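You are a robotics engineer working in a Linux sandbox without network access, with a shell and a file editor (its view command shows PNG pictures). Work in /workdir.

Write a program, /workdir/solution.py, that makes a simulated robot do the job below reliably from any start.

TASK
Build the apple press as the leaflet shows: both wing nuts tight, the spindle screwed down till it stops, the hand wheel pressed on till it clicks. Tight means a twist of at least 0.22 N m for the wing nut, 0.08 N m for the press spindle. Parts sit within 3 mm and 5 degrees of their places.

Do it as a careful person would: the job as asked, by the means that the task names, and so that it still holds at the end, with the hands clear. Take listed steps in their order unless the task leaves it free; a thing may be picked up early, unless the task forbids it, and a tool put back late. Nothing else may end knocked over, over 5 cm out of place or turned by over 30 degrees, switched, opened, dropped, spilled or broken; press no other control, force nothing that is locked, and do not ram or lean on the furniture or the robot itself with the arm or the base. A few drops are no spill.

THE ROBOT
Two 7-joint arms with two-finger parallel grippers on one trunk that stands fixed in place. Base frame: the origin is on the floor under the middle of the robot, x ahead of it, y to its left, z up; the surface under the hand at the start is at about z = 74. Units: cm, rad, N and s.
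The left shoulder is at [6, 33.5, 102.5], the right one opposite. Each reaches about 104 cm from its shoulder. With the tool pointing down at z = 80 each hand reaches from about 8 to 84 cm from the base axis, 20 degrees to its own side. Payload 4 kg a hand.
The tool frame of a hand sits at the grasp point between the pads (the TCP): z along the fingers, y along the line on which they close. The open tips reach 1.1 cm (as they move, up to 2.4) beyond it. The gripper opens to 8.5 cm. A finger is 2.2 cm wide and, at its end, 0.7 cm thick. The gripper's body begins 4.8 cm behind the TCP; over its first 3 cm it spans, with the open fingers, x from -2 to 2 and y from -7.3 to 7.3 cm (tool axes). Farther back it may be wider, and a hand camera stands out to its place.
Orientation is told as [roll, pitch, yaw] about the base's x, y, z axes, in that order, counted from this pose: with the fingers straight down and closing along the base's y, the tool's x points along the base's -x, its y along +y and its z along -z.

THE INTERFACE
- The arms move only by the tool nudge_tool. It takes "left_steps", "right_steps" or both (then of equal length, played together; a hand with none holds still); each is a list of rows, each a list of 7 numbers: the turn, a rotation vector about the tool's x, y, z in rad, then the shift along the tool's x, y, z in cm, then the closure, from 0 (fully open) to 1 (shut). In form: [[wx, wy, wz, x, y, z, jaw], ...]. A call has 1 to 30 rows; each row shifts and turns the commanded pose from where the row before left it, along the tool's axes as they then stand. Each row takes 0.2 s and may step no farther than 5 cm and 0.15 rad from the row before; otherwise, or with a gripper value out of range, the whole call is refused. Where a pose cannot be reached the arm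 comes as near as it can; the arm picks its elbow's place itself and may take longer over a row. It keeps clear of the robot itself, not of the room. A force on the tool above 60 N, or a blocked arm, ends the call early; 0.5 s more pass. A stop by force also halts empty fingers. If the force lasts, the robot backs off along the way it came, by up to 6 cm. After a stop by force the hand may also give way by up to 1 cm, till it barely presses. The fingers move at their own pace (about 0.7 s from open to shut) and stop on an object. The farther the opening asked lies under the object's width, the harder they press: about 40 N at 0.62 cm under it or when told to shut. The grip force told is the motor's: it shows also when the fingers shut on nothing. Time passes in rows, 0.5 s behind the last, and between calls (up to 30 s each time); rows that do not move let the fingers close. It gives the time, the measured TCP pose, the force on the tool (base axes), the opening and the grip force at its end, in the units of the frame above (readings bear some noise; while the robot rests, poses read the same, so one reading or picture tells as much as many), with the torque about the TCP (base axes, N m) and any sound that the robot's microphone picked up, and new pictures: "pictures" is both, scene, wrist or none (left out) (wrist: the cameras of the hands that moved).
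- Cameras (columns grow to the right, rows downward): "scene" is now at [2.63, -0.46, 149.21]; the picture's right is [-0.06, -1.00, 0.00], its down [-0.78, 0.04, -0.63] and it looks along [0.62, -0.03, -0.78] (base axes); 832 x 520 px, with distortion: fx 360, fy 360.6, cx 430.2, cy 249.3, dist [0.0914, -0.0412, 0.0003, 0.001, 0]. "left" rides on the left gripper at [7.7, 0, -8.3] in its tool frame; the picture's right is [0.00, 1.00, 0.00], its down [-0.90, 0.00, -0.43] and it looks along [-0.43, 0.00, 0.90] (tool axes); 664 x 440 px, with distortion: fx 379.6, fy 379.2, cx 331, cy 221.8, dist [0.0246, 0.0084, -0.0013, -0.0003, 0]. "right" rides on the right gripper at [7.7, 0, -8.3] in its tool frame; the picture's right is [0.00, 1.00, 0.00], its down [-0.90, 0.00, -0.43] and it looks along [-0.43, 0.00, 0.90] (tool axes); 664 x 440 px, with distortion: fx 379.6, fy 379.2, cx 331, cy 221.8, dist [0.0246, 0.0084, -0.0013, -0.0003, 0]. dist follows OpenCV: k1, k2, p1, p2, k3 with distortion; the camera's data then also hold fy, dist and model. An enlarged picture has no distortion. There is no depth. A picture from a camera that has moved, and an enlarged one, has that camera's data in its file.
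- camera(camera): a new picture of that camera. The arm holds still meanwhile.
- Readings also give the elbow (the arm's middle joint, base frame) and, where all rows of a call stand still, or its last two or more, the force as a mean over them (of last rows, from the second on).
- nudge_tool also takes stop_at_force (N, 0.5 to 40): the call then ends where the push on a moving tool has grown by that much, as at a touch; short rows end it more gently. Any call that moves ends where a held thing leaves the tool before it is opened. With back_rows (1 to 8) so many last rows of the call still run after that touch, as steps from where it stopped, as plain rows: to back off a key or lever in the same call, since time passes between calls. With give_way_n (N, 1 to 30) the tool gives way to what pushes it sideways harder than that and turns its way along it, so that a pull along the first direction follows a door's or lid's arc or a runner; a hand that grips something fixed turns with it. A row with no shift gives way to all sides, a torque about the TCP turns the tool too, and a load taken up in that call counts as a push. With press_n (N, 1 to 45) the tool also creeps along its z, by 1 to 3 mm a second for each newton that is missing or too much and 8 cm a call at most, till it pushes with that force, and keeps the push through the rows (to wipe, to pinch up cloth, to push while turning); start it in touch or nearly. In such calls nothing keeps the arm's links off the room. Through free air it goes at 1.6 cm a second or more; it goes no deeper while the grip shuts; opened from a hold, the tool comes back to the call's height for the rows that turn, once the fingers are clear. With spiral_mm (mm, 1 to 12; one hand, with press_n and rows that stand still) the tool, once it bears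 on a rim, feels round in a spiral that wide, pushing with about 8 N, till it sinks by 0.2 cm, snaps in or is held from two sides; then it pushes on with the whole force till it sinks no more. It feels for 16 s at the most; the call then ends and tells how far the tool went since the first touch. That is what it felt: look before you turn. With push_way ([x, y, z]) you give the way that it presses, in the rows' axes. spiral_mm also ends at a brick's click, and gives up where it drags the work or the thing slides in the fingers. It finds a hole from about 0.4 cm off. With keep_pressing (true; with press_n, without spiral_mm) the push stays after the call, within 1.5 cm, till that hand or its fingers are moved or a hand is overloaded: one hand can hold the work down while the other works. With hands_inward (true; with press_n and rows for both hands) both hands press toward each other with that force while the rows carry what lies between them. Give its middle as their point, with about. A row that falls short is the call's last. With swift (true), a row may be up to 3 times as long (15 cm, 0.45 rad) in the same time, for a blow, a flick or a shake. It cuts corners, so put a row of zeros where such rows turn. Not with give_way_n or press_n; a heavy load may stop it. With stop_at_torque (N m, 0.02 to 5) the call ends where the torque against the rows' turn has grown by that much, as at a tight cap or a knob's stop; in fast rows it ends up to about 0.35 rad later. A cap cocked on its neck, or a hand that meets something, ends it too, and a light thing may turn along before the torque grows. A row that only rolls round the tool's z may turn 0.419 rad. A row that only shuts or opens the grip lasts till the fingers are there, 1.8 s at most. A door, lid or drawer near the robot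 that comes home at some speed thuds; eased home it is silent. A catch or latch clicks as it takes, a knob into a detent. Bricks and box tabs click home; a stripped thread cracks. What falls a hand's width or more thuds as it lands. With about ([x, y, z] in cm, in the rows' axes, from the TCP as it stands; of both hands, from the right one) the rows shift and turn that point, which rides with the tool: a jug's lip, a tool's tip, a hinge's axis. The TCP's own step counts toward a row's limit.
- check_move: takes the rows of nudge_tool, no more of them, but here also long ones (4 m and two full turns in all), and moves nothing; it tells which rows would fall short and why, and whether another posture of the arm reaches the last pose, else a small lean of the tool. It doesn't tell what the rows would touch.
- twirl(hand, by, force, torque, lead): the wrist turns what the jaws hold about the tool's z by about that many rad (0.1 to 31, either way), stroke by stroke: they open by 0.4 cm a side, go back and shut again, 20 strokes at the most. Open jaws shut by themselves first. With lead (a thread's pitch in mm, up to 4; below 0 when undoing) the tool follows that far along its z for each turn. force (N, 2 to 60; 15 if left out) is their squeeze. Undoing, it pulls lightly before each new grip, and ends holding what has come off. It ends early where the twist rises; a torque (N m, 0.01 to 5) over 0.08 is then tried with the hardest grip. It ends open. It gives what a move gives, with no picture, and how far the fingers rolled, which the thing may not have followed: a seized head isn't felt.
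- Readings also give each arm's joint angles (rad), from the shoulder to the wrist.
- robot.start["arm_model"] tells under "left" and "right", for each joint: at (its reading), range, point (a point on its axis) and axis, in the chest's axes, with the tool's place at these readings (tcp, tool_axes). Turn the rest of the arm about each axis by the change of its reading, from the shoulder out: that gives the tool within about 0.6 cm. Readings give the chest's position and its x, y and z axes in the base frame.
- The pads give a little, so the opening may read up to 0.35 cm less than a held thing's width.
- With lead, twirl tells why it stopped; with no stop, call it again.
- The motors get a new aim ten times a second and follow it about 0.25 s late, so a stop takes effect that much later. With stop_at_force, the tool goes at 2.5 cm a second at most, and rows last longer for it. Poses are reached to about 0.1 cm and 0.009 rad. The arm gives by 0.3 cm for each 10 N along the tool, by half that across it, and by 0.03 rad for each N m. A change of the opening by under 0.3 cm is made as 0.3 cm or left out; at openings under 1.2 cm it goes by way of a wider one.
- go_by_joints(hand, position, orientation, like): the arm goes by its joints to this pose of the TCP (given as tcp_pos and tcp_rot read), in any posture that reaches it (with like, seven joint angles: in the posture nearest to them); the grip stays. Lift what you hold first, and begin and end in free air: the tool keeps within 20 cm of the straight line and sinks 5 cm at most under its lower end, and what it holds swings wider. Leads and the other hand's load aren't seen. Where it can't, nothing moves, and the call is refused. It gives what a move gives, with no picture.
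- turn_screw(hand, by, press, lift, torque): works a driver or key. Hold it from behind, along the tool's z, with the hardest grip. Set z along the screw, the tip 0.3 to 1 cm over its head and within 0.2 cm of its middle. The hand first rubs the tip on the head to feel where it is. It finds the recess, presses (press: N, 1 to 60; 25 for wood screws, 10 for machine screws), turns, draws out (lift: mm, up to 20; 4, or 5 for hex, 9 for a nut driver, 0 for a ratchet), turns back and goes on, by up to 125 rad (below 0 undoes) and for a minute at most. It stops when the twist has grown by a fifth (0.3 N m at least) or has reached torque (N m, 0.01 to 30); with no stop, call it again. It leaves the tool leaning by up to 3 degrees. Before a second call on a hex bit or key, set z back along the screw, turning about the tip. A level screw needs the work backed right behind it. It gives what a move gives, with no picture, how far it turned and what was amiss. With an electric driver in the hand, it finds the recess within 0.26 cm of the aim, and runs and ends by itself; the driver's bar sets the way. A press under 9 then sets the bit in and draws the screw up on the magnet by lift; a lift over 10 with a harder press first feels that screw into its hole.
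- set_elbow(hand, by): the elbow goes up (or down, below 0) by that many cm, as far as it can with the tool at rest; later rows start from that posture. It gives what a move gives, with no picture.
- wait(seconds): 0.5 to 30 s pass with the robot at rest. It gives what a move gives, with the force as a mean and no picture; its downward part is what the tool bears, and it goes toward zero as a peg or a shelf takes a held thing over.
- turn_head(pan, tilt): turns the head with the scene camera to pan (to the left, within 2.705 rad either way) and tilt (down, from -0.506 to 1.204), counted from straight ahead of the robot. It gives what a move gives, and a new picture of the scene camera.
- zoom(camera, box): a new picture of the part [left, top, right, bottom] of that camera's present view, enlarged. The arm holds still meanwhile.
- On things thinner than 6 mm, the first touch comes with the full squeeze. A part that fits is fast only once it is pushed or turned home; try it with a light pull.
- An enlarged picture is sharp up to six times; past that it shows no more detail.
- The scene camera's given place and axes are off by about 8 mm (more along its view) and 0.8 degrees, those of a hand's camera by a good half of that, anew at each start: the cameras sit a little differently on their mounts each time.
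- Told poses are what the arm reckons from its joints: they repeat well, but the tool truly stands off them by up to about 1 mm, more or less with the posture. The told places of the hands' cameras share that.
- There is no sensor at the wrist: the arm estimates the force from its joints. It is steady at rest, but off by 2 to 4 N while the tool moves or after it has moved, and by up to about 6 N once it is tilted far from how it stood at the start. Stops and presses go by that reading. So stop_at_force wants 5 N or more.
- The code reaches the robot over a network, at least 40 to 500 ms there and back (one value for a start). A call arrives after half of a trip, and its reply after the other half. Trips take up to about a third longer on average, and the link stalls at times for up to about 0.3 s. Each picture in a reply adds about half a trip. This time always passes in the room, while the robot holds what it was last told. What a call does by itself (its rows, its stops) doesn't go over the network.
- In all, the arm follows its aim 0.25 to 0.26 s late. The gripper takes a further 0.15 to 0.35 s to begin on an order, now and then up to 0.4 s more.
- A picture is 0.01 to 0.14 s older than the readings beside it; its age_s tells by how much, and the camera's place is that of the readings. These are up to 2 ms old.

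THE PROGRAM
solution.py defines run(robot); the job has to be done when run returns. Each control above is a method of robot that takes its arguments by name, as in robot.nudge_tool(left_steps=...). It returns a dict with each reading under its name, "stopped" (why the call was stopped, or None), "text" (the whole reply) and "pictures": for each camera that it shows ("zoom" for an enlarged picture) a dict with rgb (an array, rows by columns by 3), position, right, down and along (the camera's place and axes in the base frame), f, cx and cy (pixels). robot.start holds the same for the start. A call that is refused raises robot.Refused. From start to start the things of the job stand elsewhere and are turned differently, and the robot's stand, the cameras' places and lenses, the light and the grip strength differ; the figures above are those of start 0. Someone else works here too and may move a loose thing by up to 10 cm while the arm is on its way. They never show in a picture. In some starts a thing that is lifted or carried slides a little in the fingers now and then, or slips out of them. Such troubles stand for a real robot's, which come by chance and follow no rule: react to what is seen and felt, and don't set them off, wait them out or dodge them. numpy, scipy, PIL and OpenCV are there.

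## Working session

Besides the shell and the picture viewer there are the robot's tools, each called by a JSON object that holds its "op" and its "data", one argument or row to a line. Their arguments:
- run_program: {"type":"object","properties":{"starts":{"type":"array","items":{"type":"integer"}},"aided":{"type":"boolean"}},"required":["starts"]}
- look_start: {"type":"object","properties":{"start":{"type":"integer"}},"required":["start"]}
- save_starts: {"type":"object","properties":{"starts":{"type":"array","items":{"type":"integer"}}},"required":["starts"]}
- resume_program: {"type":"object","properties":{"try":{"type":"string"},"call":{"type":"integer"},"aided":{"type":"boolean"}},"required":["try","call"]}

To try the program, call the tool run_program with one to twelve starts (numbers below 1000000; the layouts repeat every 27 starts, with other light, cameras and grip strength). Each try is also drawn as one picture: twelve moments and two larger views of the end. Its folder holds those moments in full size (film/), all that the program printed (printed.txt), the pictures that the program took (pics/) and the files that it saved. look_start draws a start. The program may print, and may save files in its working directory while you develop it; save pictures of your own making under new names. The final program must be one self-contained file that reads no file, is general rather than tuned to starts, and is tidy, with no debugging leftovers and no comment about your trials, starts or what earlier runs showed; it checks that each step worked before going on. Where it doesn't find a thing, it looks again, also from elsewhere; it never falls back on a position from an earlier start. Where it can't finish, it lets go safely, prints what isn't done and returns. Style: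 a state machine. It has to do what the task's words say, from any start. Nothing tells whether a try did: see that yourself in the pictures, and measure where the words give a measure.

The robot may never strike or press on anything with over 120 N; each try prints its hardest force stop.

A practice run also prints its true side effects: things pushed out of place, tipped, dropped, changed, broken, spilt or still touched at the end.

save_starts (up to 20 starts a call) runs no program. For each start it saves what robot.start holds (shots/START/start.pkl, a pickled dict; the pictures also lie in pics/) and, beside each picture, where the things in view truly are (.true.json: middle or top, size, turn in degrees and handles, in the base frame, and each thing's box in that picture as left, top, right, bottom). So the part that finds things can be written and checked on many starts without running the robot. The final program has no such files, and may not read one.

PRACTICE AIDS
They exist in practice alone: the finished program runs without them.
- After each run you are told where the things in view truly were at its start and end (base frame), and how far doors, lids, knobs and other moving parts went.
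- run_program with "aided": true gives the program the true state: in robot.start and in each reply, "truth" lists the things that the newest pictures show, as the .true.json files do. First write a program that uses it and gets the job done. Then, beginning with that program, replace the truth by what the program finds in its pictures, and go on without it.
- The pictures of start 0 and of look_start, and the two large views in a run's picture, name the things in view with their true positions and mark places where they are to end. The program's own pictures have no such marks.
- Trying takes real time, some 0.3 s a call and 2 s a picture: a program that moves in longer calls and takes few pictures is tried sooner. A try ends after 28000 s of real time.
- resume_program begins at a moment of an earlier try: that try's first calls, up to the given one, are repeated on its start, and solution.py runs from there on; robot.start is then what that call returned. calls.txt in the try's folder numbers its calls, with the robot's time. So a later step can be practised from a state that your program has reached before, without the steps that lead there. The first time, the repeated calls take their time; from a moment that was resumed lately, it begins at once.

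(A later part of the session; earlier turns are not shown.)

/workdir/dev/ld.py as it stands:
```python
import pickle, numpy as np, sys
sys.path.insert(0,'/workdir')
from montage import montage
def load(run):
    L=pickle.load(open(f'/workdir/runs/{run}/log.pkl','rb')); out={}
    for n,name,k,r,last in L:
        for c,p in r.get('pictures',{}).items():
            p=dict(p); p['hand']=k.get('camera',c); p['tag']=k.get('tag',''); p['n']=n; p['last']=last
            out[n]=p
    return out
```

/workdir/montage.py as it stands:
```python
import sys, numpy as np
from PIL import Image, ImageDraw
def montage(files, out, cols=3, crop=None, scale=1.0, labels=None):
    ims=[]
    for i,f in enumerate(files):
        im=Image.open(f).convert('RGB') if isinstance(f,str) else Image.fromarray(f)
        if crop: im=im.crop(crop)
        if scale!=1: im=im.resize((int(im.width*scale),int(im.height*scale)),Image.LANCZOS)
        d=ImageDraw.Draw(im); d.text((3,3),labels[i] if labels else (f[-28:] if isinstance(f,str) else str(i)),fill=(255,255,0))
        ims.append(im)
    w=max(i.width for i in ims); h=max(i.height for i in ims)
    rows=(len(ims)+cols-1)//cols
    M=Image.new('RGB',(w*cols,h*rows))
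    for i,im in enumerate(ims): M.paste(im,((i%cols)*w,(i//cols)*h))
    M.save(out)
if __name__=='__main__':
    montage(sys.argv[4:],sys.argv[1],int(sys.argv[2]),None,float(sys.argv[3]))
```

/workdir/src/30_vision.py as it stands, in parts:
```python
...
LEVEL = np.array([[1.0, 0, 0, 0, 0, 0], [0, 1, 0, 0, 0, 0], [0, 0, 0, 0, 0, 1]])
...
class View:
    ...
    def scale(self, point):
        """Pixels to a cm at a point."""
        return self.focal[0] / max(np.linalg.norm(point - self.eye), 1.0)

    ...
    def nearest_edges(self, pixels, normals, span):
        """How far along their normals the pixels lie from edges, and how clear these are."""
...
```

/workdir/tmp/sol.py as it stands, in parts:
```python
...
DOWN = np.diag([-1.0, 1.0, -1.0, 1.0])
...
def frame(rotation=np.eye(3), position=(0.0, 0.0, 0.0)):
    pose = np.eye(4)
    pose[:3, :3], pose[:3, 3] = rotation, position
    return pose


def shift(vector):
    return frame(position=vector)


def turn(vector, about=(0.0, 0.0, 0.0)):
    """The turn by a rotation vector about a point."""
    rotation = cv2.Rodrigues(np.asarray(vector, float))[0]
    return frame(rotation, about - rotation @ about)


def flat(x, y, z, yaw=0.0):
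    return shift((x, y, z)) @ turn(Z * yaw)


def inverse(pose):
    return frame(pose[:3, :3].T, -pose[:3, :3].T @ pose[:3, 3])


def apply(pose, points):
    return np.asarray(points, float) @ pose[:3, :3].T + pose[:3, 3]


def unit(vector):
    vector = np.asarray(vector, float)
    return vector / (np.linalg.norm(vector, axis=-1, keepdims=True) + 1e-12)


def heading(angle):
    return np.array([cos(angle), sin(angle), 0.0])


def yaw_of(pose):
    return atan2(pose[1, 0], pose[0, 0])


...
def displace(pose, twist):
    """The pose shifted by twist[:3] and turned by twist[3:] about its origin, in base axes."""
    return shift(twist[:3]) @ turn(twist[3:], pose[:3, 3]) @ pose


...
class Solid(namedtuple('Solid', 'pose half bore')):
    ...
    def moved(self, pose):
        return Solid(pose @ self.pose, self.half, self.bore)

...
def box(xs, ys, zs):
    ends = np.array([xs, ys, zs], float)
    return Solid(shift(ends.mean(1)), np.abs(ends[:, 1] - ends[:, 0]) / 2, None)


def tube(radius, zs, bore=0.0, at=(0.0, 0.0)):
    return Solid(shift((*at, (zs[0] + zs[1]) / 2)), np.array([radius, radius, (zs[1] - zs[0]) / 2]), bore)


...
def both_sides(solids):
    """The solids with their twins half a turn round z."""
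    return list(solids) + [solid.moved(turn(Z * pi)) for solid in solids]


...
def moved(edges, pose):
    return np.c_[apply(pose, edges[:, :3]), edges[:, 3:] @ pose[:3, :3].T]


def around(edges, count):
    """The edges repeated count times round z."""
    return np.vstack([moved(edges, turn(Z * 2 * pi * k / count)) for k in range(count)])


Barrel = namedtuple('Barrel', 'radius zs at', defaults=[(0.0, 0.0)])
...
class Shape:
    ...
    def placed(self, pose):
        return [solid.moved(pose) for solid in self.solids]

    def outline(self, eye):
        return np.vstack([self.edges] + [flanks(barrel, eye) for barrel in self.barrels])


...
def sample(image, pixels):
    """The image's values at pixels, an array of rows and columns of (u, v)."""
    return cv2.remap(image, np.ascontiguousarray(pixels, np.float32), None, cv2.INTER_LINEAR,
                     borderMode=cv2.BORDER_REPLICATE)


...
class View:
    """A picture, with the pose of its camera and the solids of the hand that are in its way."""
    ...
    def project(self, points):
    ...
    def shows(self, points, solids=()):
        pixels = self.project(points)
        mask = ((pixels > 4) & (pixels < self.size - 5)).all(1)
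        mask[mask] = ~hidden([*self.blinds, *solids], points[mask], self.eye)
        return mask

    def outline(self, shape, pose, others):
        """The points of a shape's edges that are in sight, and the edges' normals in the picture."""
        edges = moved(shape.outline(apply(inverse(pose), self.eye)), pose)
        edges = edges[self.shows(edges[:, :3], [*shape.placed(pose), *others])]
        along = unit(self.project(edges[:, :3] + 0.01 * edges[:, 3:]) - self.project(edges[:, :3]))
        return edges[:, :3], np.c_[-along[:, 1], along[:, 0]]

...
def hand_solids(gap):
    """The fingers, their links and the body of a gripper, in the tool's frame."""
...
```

```bash
cd /workdir
cat > dev/sv.py <<'E'
import sys,pickle,time,json,glob; sys.path[:0]=['/workdir/tmp','/workdir/dev','/workdir']
from sol import *
from montage import montage
np.set_printoptions(precision=3,suppress=True,linewidth=170)
STARTS=(0,1,3,4,5,7,10,12,15,16,20,23,25)
def survey(s):
    S=pickle.load(open(glob.glob(f'/workdir/runs/0[01][09]_start{s}/survey.pkl')[0],'rb')); f,l=hand_solids(8.5); V=[]
    for h,p,T in S['views']:
        v=View(p,S['corr'][h],[x.moved(T) for x in f+l]); v.rgb=p['rgb']; V.append(v)
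    return V
def overlay(v,items,rgb=None,r=0.7):
    im=(v.rgb if rgb is None else rgb).copy()
    for shape,pose,others in items:
        for u in v.project(v.outline(shape,pose,others)[0]): cv2.circle(im,(int(u[0]*16),int(u[1]*16)),int(r*16),(0,255,255),-1,cv2.LINE_AA,4)
    return im
def mosaic(V,z=75,cell=0.2,low=(38,-75),high=(105,75)):
    g=np.stack(np.meshgrid(np.arange(high[1],low[1],-cell),np.arange(high[0],low[0],-cell))[::-1],-1); P=np.dstack([g,np.full(g.shape[:2],z)])
    out=np.zeros(P.shape,np.uint8); best=np.zeros(P.shape[:2])
    for v in V:
        w=v.shows(P.reshape(-1,3)).reshape(best.shape)*unit(v.eye-P)[...,2]; m=w>best; out[m]=sample(v.rgb,v.project(P))[m]; best=np.maximum(best,w)
    return out
E
python3 - <<'E'
import sys; sys.path.insert(0,'dev')
from sv import *
montage([mosaic(survey(s),cell=0.25) for s in STARTS[1:]],'tmp/m1.png',3,labels=[str(s) for s in STARTS[1:]])
E
grep -h -c False runs/010_*/log.txt | tr '\n' ' '; grep -h 'False\|REFUS\|<' runs/010_*/log.txt | cut -c1-200 | head
```

```text
0 0 0 0 0 0 0 0 0 0 0 0 [1 1]   <nudge_tool> None left joints allow a turn about the tool's z of: [0.349, -6.283]
[2 2]   <nudge_tool> None right joints allow a turn about the tool's z of: [5.76, -1.222]
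[5 21]   <nudge_tool> None left joints allow a turn about the tool's z of: [2.967, -3.142]
[7 23]   <nudge_tool> None left joints allow a turn about the tool's z of: [2.967, -3.142]
[9 25]   <nudge_tool> None left joints allow a turn about the tool's z of: [2.967, -3.142]
[12 28]   <nudge_tool> None left joints allow a turn about the tool's z of: [3.665, -3.665]
[15 31]   <nudge_tool> None left joints allow a turn about the tool's z of: [3.142, -3.665]
[18 34]   <nudge_tool> None left joints allow a turn about the tool's z of: [3.665, -2.967]
[21 36]   <nudge_tool> None left joints allow a turn about the tool's z of: [4.363, -3.491]
[23 40]   <nudge_tool> None left joints allow a turn about the tool's z of: [4.189, -3.142]
```

View /workdir/tmp/m1.png

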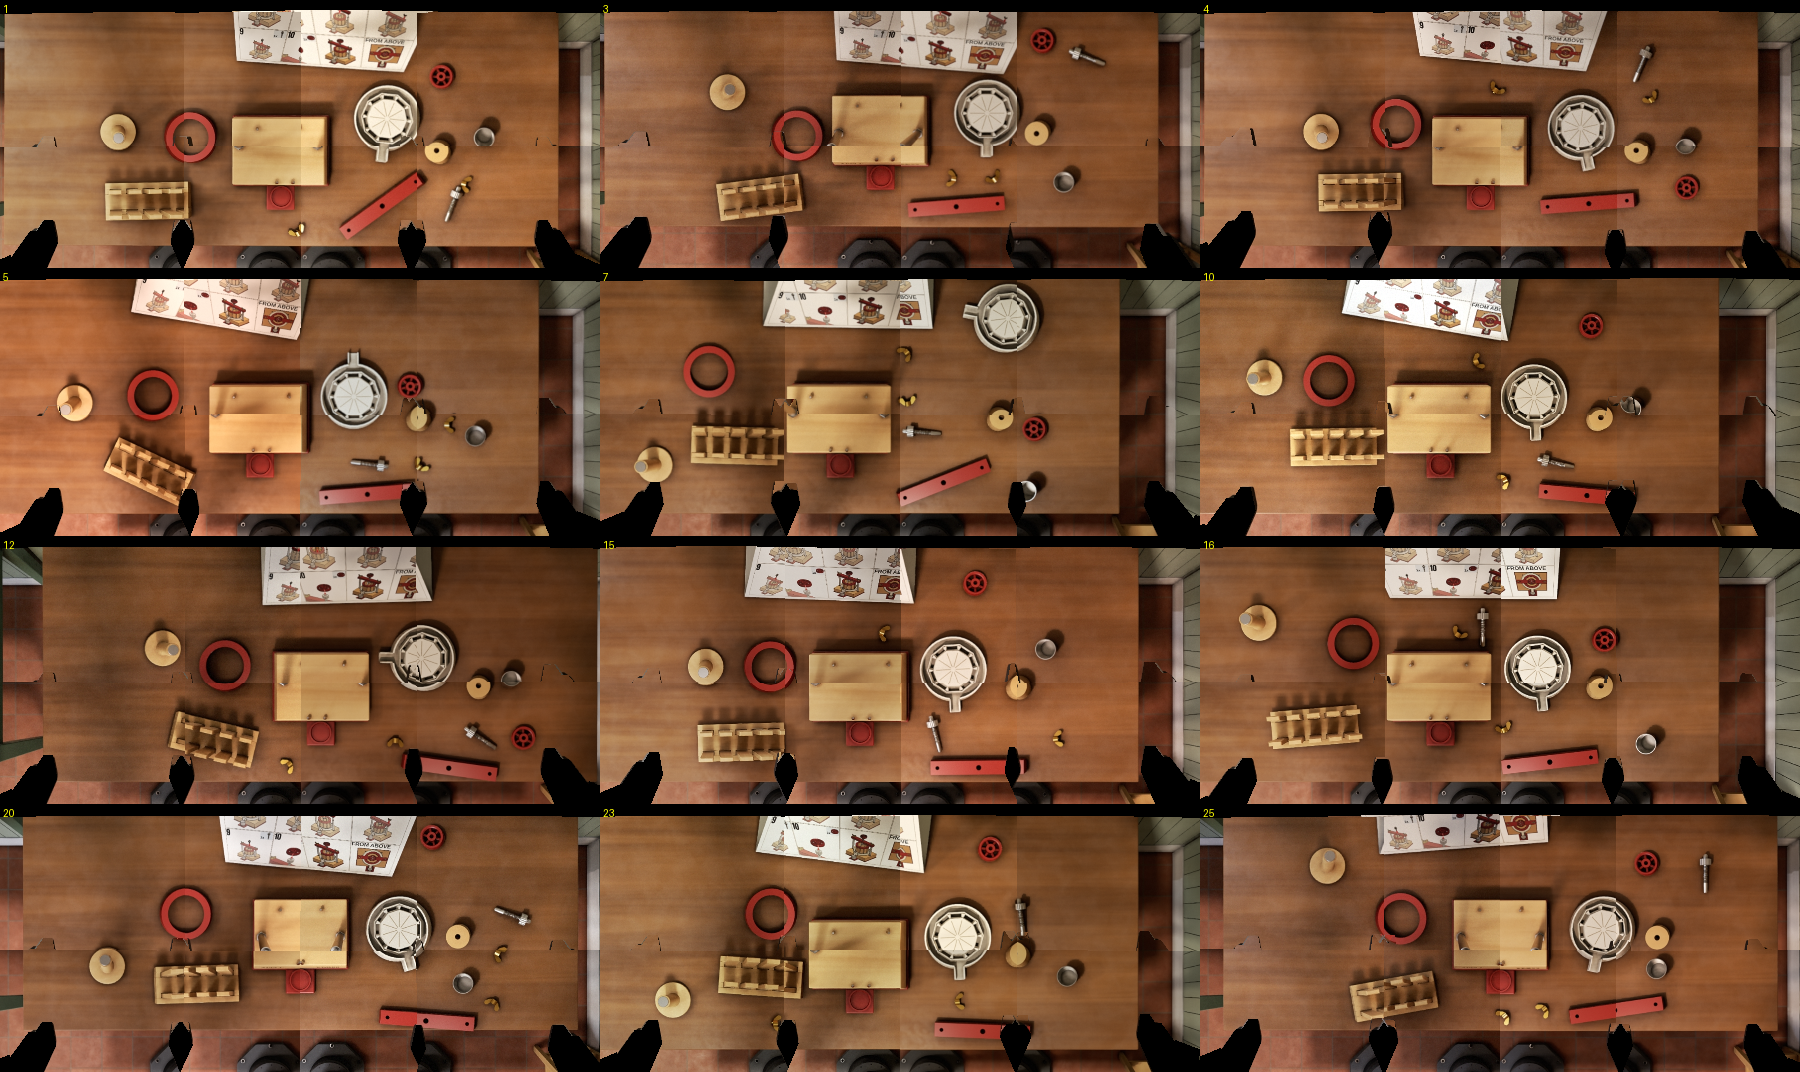

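```bash
cd /workdir && cat >> dev/sv.py <<'E'
from ld import load
_P=None
def close(n):
    global _P
    _P=_P or load('004_start0'); p=_P[n]; h=p['hand']
    c={'right':[-0.0018,-0.0045,-0.0044,-0.512,-0.12,0.05],'left':[-0.0155,-0.0015,-0.0013,-0.25,-0.12,0.0]}[h]
    T=frame(Rotation.from_euler('xyz',p['last'][h+'_tcp_rot']).as_matrix(),p['last'][h+'_tcp_pos'])@DOWN; f,l=hand_solids(8.5)
    v=View(p,shift(c[3:])@turn(c[:3]),[x.moved(T) for x in f+l]); v.rgb=p['rgb']; return v
from scipy.optimize import least_squares
def measure(cases,build,par,free,spans=(0.25,0.15,0.1,0.06,0.05),dof=LEVEL,quiet=False):
    """cases: list of [views, pose]; build(par)->Shape (same point count!)"""
    par=dict(par); nf=len(free); K=len(dof); x=np.r_[[par[k] for k in free],np.zeros(K*len(cases))]
    def un(x): q=dict(par); q.update(zip(free,x[:nf])); return q
    def pose(x,i): return displace(cases[i][1],x[nf+K*i:nf+K*i+K]@dof)
    for sp in spans:
        sh=build(un(x)); obs=[]
        for i,(V,_) in enumerate(cases):
            T=pose(x,i)
            for v in V:
                e=moved(sh.outline(apply(inverse(T),v.eye)),T); m=v.shows(e[:,:3],sh.placed(T))
                if m.sum()<5: continue
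                u=v.project(e[m,:3]); t=unit(v.project(e[m,:3]+.01*e[m,3:])-u); n=np.c_[-t[:,1],t[:,0]]
                o,c=v.nearest_edges(u,n,max(1.5,sp*v.scale(T[:3,3]))); obs.append((i,v,m,u+n*o[:,None],n,c))
        def res(x):
            s=build(un(x)); R=[]
            for i,v,m,e,n,c in obs:
                T=pose(x,i); R.append(((v.project(apply(T,s.outline(apply(inverse(T),v.eye))[m,:3]))-e)*n).sum(1)*c)
            return np.concatenate(R+[(x-x0)*0.5])
        x0=x.copy(); x=least_squares(res,x,loss='cauchy',f_scale=0.6,max_nfev=8).x
    par=un(x); r=res(x)
    if not quiet: print({k:round(float(par[k]),3) for k in free},'med %.2f'%np.median(np.abs(r[r!=0])))
    return par,[pose(x,i) for i in range(len(cases))]
def Ring(r,z,at=(0,0),n=60,gap=0.):
    a=gap+(2*pi-2*gap)*(np.arange(n)+.5)/n; return np.c_[at[0]+r*np.cos(a),at[1]+r*np.sin(a),np.full(n,z),-np.sin(a),np.cos(a),0*a]
def Seg(a,b,n=10):
    a,b=np.array(a,float),np.array(b,float); return np.c_[a+(b-a)*((np.arange(n)[:,None]+.5)/n),np.tile(unit(b-a),(n,1))]
def Rect(xs,ys,z,n=20):
    c=[(xs[i],ys[j],z) for i,j in ((0,0),(1,0),(1,1),(0,1),(0,0))]; return np.vstack([Seg(a,b,n) for a,b in zip(c,c[1:])])
class Sh(Shape):
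    def __init__(s,solids,edges,barrels=()): s.solids=list(solids); s.edges=np.vstack(edges); s.barrels=list(barrels); s.marks=[]
    def outline(s,eye):
        L=[s.edges]
        for b in s.barrels:
            t=eye[:2]-b.at; sp=acos(min(1,b.radius/hypot(*t)))
            for side in (-1,1):
                f=(*b.at,0)+b.radius*heading(atan2(t[1],t[0])+side*sp); L.append(Seg(f+Z*b.zs[0],f+Z*b.zs[1],12))
        return np.vstack(L)
E
cat > tmp/t.py <<'E'
import sys; sys.path.insert(0,'/workdir/dev')
from sv import *
# pan
def pan(p):
    t=np.tan(pi/10)
    def side(a,z,w=None): w=w or a*t*0.9; return Seg((a,-w,z),(a,w,z),8)
    d=heading(pi/10); n=heading(pi/10+pi/2)
    one=[side(p['ao'],p['zo']),side(p['ai'],p['zo']),side(p['ap'],p['zp'],1.1),side(p['as'],p['zs'],1.1)]+[Seg(d*1.5+n*s*p['w']+Z*p['zp'],d*3.9+n*s*p['w']+Z*p['zp'],8) for s in (-1,1)]
    sp=[Seg((8.3,s*y,p['zsp']),(10.6,s*y,p['zsp'])) for s in (-1,1) for y in (p['y0'],p['y1'])]
    return Sh([tube(8,(0,2.55),7.65),tube(4.4,(0,2.0))],[Ring(p['ro'],p['h'],n=120,gap=.2),Ring(p['ri'],p['h'],n=120,gap=.2),around(np.vstack(one),10)]+sp)
V=[close(n) for n in (37,40,43,46)]
p=dict(ro=8,ri=7.65,h=2.6,ao=6.0,ai=5.82,zo=2.2,ap=4.45,zp=2.2,**{'as':4.66},zs=1.9,w=0.055,y0=0.95,y1=1.25,zsp=2.0)
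p,(T,)=measure([[V,flat(71.9,-29.7,74,pi+0.07)]],pan,p,list(p),spans=(0.15,0.12,0.1,0.06,0.05)); print(T[:3,3],yaw_of(T))
ims=[overlay(V[3],[(pan(p),T,[])])]
# base
def base(p):
    pins=[Barrel(p['pr'],(5.5,6.2),(p[k+'x'],s*p[k+'y'])) for k in 'fb' for s in (-1,1)]
    posts=[Barrel(p['r'],(6.2,18),(0,s*p['py'])) for s in (-1,1)]+[Barrel(p['sr'],(18.6,21.4),(0,s*p['py'])) for s in (-1,1)]
    e=[Rect((p['x0'],p['x1']),(-p['w'],p['w']),p['h'],40),Ring(p['so'],p['sz'],(p['sx'],0)),Ring(p['si'],p['sz'],(p['sx'],0))]+[Ring(p['r'],p['zs'],(0,s*p['py']),20) for s in (-1,1)]+[Ring(p['tr'],p['zt'],(0,s*p['py']),20) for s in (-1,1)]
    return Sh([box((-8.6,8.4),(-11.5,11.5),(0,5.35))]+both_sides([tube(.78,(5,18.3),at=(0,10.1)),tube(.38,(18,21.7),at=(0,10.1))]),e,pins+posts)
p=dict(x0=-8.7,x1=8.45,w=11.6,h=5.4,so=2.83,si=2.45,sz=1.1,sx=-11.2,py=10.1,r=0.8,sr=0.4,zs=18.35,zt=21.8,tr=0.32,pr=0.35,fx=-8.1,fy=1.85,bx=6.5,by=6.1)
B={0:(67.2,-5),1:(67.2,5),3:(72.2,5),7:(67.2,15),10:(67.2,15),20:(72.2,0),25:(72.2,0)}
cases=[[[survey(s)[i] for i in (2,3,6,7)],flat(*B[s],74)] for s in B]
p,TT=measure(cases,base,p,list(p),spans=(0.5,0.4,0.25,0.15,0.15)); print([np.r_[T[:2,3],yaw_of(T)] for T in TT])
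V=[close(n) for n in (97,102,105,108,111)]
p2,(T,)=measure([[V,flat(67.2,-5,74)]],base,p,list(p)); print(T[:3,3],yaw_of(T))
ims+=[overlay(V[2],[(base(p2),T,[])]),overlay(cases[0][0][3],[(base(p),TT[0],[])]),close(148).rgb]
montage(ims,'/workdir/tmp/m1.png',2)
E
python3 tmp/t.py
```

```text
{'ro': 8.03, 'ri': 7.664, 'h': 2.616, 'ao': 6.082, 'ai': 5.877, 'zo': 2.017, 'ap': 4.581, 'zp': 2.02, 'as': 4.75, 'zs': 1.715, 'w': -0.0, 'y0': 0.64, 'y1': 0.042, 'zsp': 9.234} med 0.35
[ 71.935 -29.569  74.   ] -3.0508980714855407
{'x0': -8.827, 'x1': 8.262, 'w': 11.58, 'h': 5.431, 'so': 2.579, 'si': 2.576, 'sz': 1.284, 'sx': -11.551, 'py': 10.107, 'r': 0.782, 'sr': 0.385, 'zs': 18.341, 'zt': 21.652, 'tr': 0.17, 'pr': 0.36, 'fx': -8.597, 'fy': 1.729, 'bx': 5.996, 'by': 5.997} med 0.52
[array([67.662, -4.986,  0.003]), array([67.586,  4.936, -0.003]), array([72.626,  4.927,  0.   ]), array([67.696, 15.028,  0.006]), array([67.66 , 15.022, -0.001]), array([72.705, -0.053,  0.003]), array([72.618,  0.069,  0.   ])]
{'x0': -8.75, 'x1': 8.342, 'w': 11.581, 'h': 5.422, 'so': 2.598, 'si': 2.598, 'sz': 1.101, 'sx': -11.797, 'py': 10.087, 'r': 0.797, 'sr': 0.397, 'zs': 18.344, 'zt': 21.652, 'tr': 0.17, 'pr': 0.359, 'fx': -8.314, 'fy': 1.773, 'bx': 5.724, 'by': 5.944} med 0.25
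[67.484 -4.84  74.   ] 0.001590857809417367
```

View /workdir/tmp/m1.png

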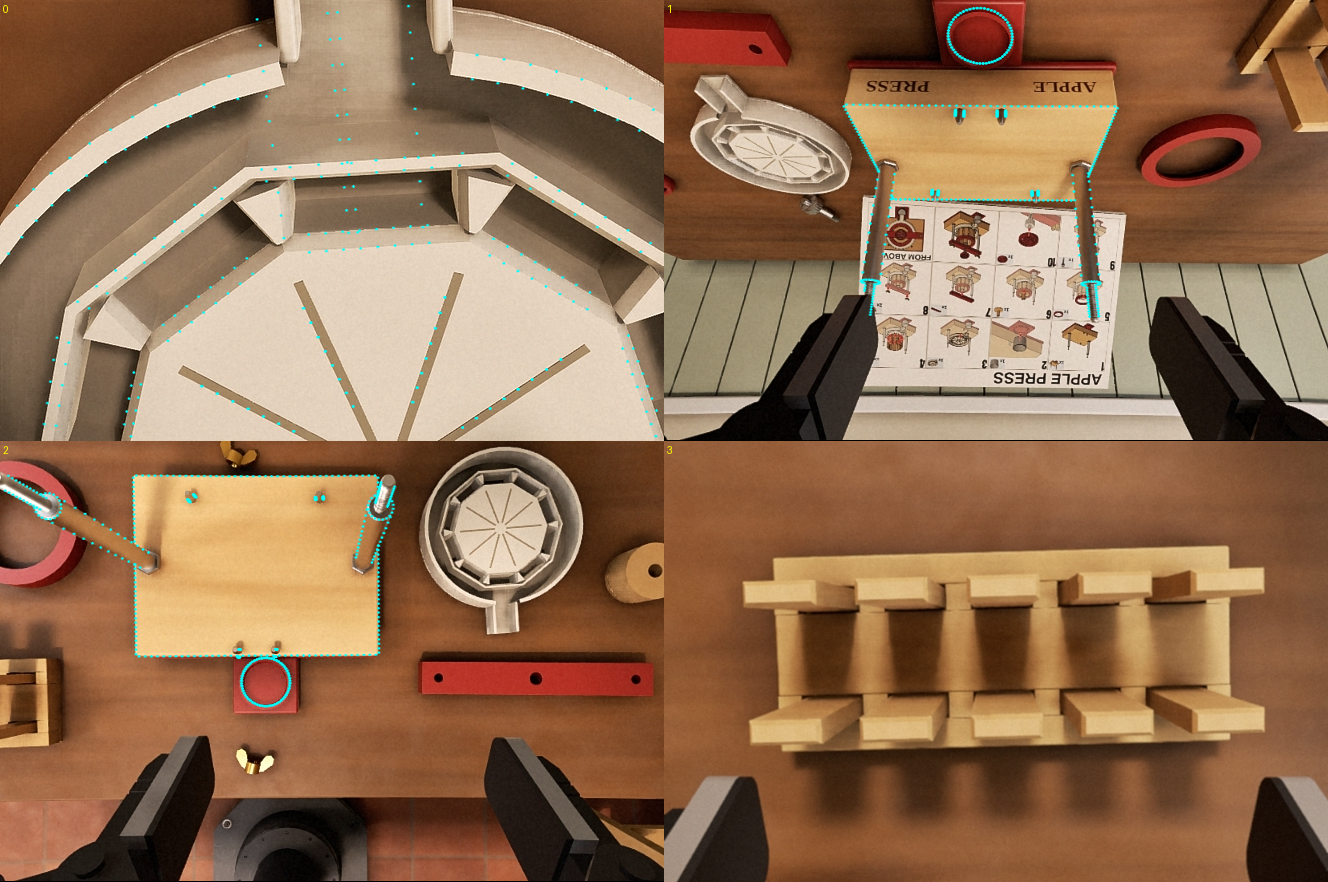

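```bash
cd /workdir && cat > tmp/t.py <<'E'
import sys; sys.path.insert(0,'/workdir/dev')
from sv import *
import ba
V=survey(0)
def ray(v,uv):
    n=(np.array(uv)-v.centre)/v.focal
    for _ in range(5):
        r2=n@n; n=(np.array(uv)-v.centre)/v.focal/(1+r2*(v.lens[0]+v.lens[1]*r2))
    return unit(v.pose[:3,:3]@[*n,1])
def onz(v,uv,z): r=ray(v,uv); return v.eye+r*(z-v.eye[2])/r[2]
def tri(obs):
    A=np.zeros((3,3));b=np.zeros(3)
    for v,uv in obs: r=ray(v,uv); M=np.eye(3)-np.outer(r,r); A+=M; b+=M@v.eye
    return np.linalg.solve(A,b)
st=pickle.load(open('/workdir/shots/0/start.pkl','rb')); sc=View(st['pictures']['scene'],np.eye(4)); c=close(105)
for a,b in (((352,69),(1107-664,387)),((506,75),(864-664,386))): print('top',tri([(sc,a),(c,b)]))
print('foot',onz(c,(1125-664,213),74),onz(c,(863-664,197),74))
print('foot',onz(V[2],((658-464)/.7,83/.7),74),onz(V[6],((1237-928)/.7,119/.7),74))
def rack(p):
    e=[Rect((-p['a'],p['a']),(-p['b'],p['b']),p['h'],30)]+[Seg((s*p['c'],-9,p['h']),(s*p['c'],9,p['h']),30) for s in (-1,1)]
    S=[box((-4,4),(-10,10),(0,0.5))]
    for x in (-2.5,2.5):
        for y in (-8,-4,0,4,8):
            e.append(Rect((x-p['t'],x+p['t']),(y-p['w'],y+p['w']),p['z'],6)); S.append(box((x-.44,x+.44),(y-1.29,y+1.29),(.6,9.2)))
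            e+=[Seg((x+i*p['T'],y+j*p['W'],3),(x+i*p['T'],y+j*p['W'],9),6) for i in (-1,1) for j in (-1,1)]
    return Sh(S,e)
p=dict(a=4.25,b=10.3,h=2.2,c=1.2,t=0.3,w=1.25,z=9.6,T=.45,W=1.3); V2=[close(n) for n in (148,151,154)]
p,(T,)=measure([[V2,flat(53.7,27.6,74,0.035)]],rack,p,list(p),spans=(0.4,0.3,0.2,0.12,0.08)); print(T[:3,3])
ims=[overlay(v,[(rack(p),T,[])]) for v in V2[:2]]
def seat(p): return Sh([],[Ring(p['so'],p['sz'],(p['sx'],0),gap=.4),Ring(p['si'],p['sz'],(p['sx'],0)),Seg((-8.8,-5,5.42),(-8.8,5,5.42),60),Seg((p['f'],-2.6,p['tz']),(p['f'],2.6,p['tz']))]+[Seg((-14,s*p['w'],p['tz']),(-10,s*p['w'],p['tz'])) for s in (-1,1)])
p=dict(so=2.83,si=2.45,sx=-11.7,sz=1.1,f=-15.3,w=3.3,tz=0.4)
p,(T,)=measure([[[close(97),close(102),V[7],V[3]],flat(67.6,-4.9,74)]],seat,p,list(p),spans=(0.2,0.15,0.1,0.08)); print(T[:3,3])
ims.append(overlay(close(97),[(seat(p),T,[])]))
def spin(p):
    return Sh([tube(p['rh']-.1,(p['h0'],p['h1']))],[Ring(p['rh'],p['h0']),Ring(p['rh'],p['h1']),Ring(p['rt'],p['top'],n=16),Ring(p['rp'],p['tip'],n=16)],[Barrel(p['rh'],(p['h0'],p['h1'])),Barrel(p['rs'],(p['t0'],p['h0'])),Barrel(p['rp'],(p['tip'],p['t0'])),Barrel(p['rg'],(p['h1'],p['top']-.3))])
p=dict(rh=1.47,h0=-1.5,h1=0,top=1.2,rt=.38,rg=.5,rs=.6,rp=.58,t0=-5,tip=-7.5)
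a=unit(np.array([83.83,-31.94,75.75])-[91,-30.7,74.6]); T=frame(np.c_[unit(np.cross(Z,a)),np.cross(a,unit(np.cross(Z,a))),a],(84.85,-31.77,75.68))
fr=[k for k in p if k not in('h1','t0')]; dof=np.r_[np.eye(6)[:3],np.c_[np.zeros((2,3)),T[:3,:2].T]]
p,(T,)=measure([[[close(49),close(52),close(55),V[5],V[6]],T]],spin,p,fr,spans=(0.4,0.3,0.2,0.12,0.08),dof=dof); print(T[:3,3],T[:3,2])
ims.append(overlay(close(55),[(spin(p),T,[])]))
montage(ims,'/workdir/tmp/m1.png',2)
E
python3 tmp/t.py
```

```text
top [107.167  15.992 100.388]
top [102.024 -25.935 100.477]
foot [90.702 17.99  74.   ] [ 85.702 -24.128  74.   ]
foot [90.568 17.797 74.   ] [ 84.804 -24.394  74.   ]
{'a': 4.483, 'b': 10.402, 'h': 2.22, 'c': 1.297, 't': 0.315, 'w': 1.18, 'z': 9.514, 'T': 0.422, 'W': 1.318} med 0.45
[53.586 27.532 74.   ]
{'so': 2.769, 'si': 2.445, 'sx': -11.683, 'sz': 1.059, 'f': -15.523, 'w': 3.376, 'tz': 0.73} med 0.29
[67.583 -4.865 74.   ]
{'rh': 1.402, 'h0': -1.421, 'top': 1.206, 'rt': 0.382, 'rg': 0.512, 'rs': 0.592, 'rp': 0.567, 'tip': -7.63} med 0.59
[ 84.795 -31.849  75.53 ] [-0.982 -0.148  0.118]
```

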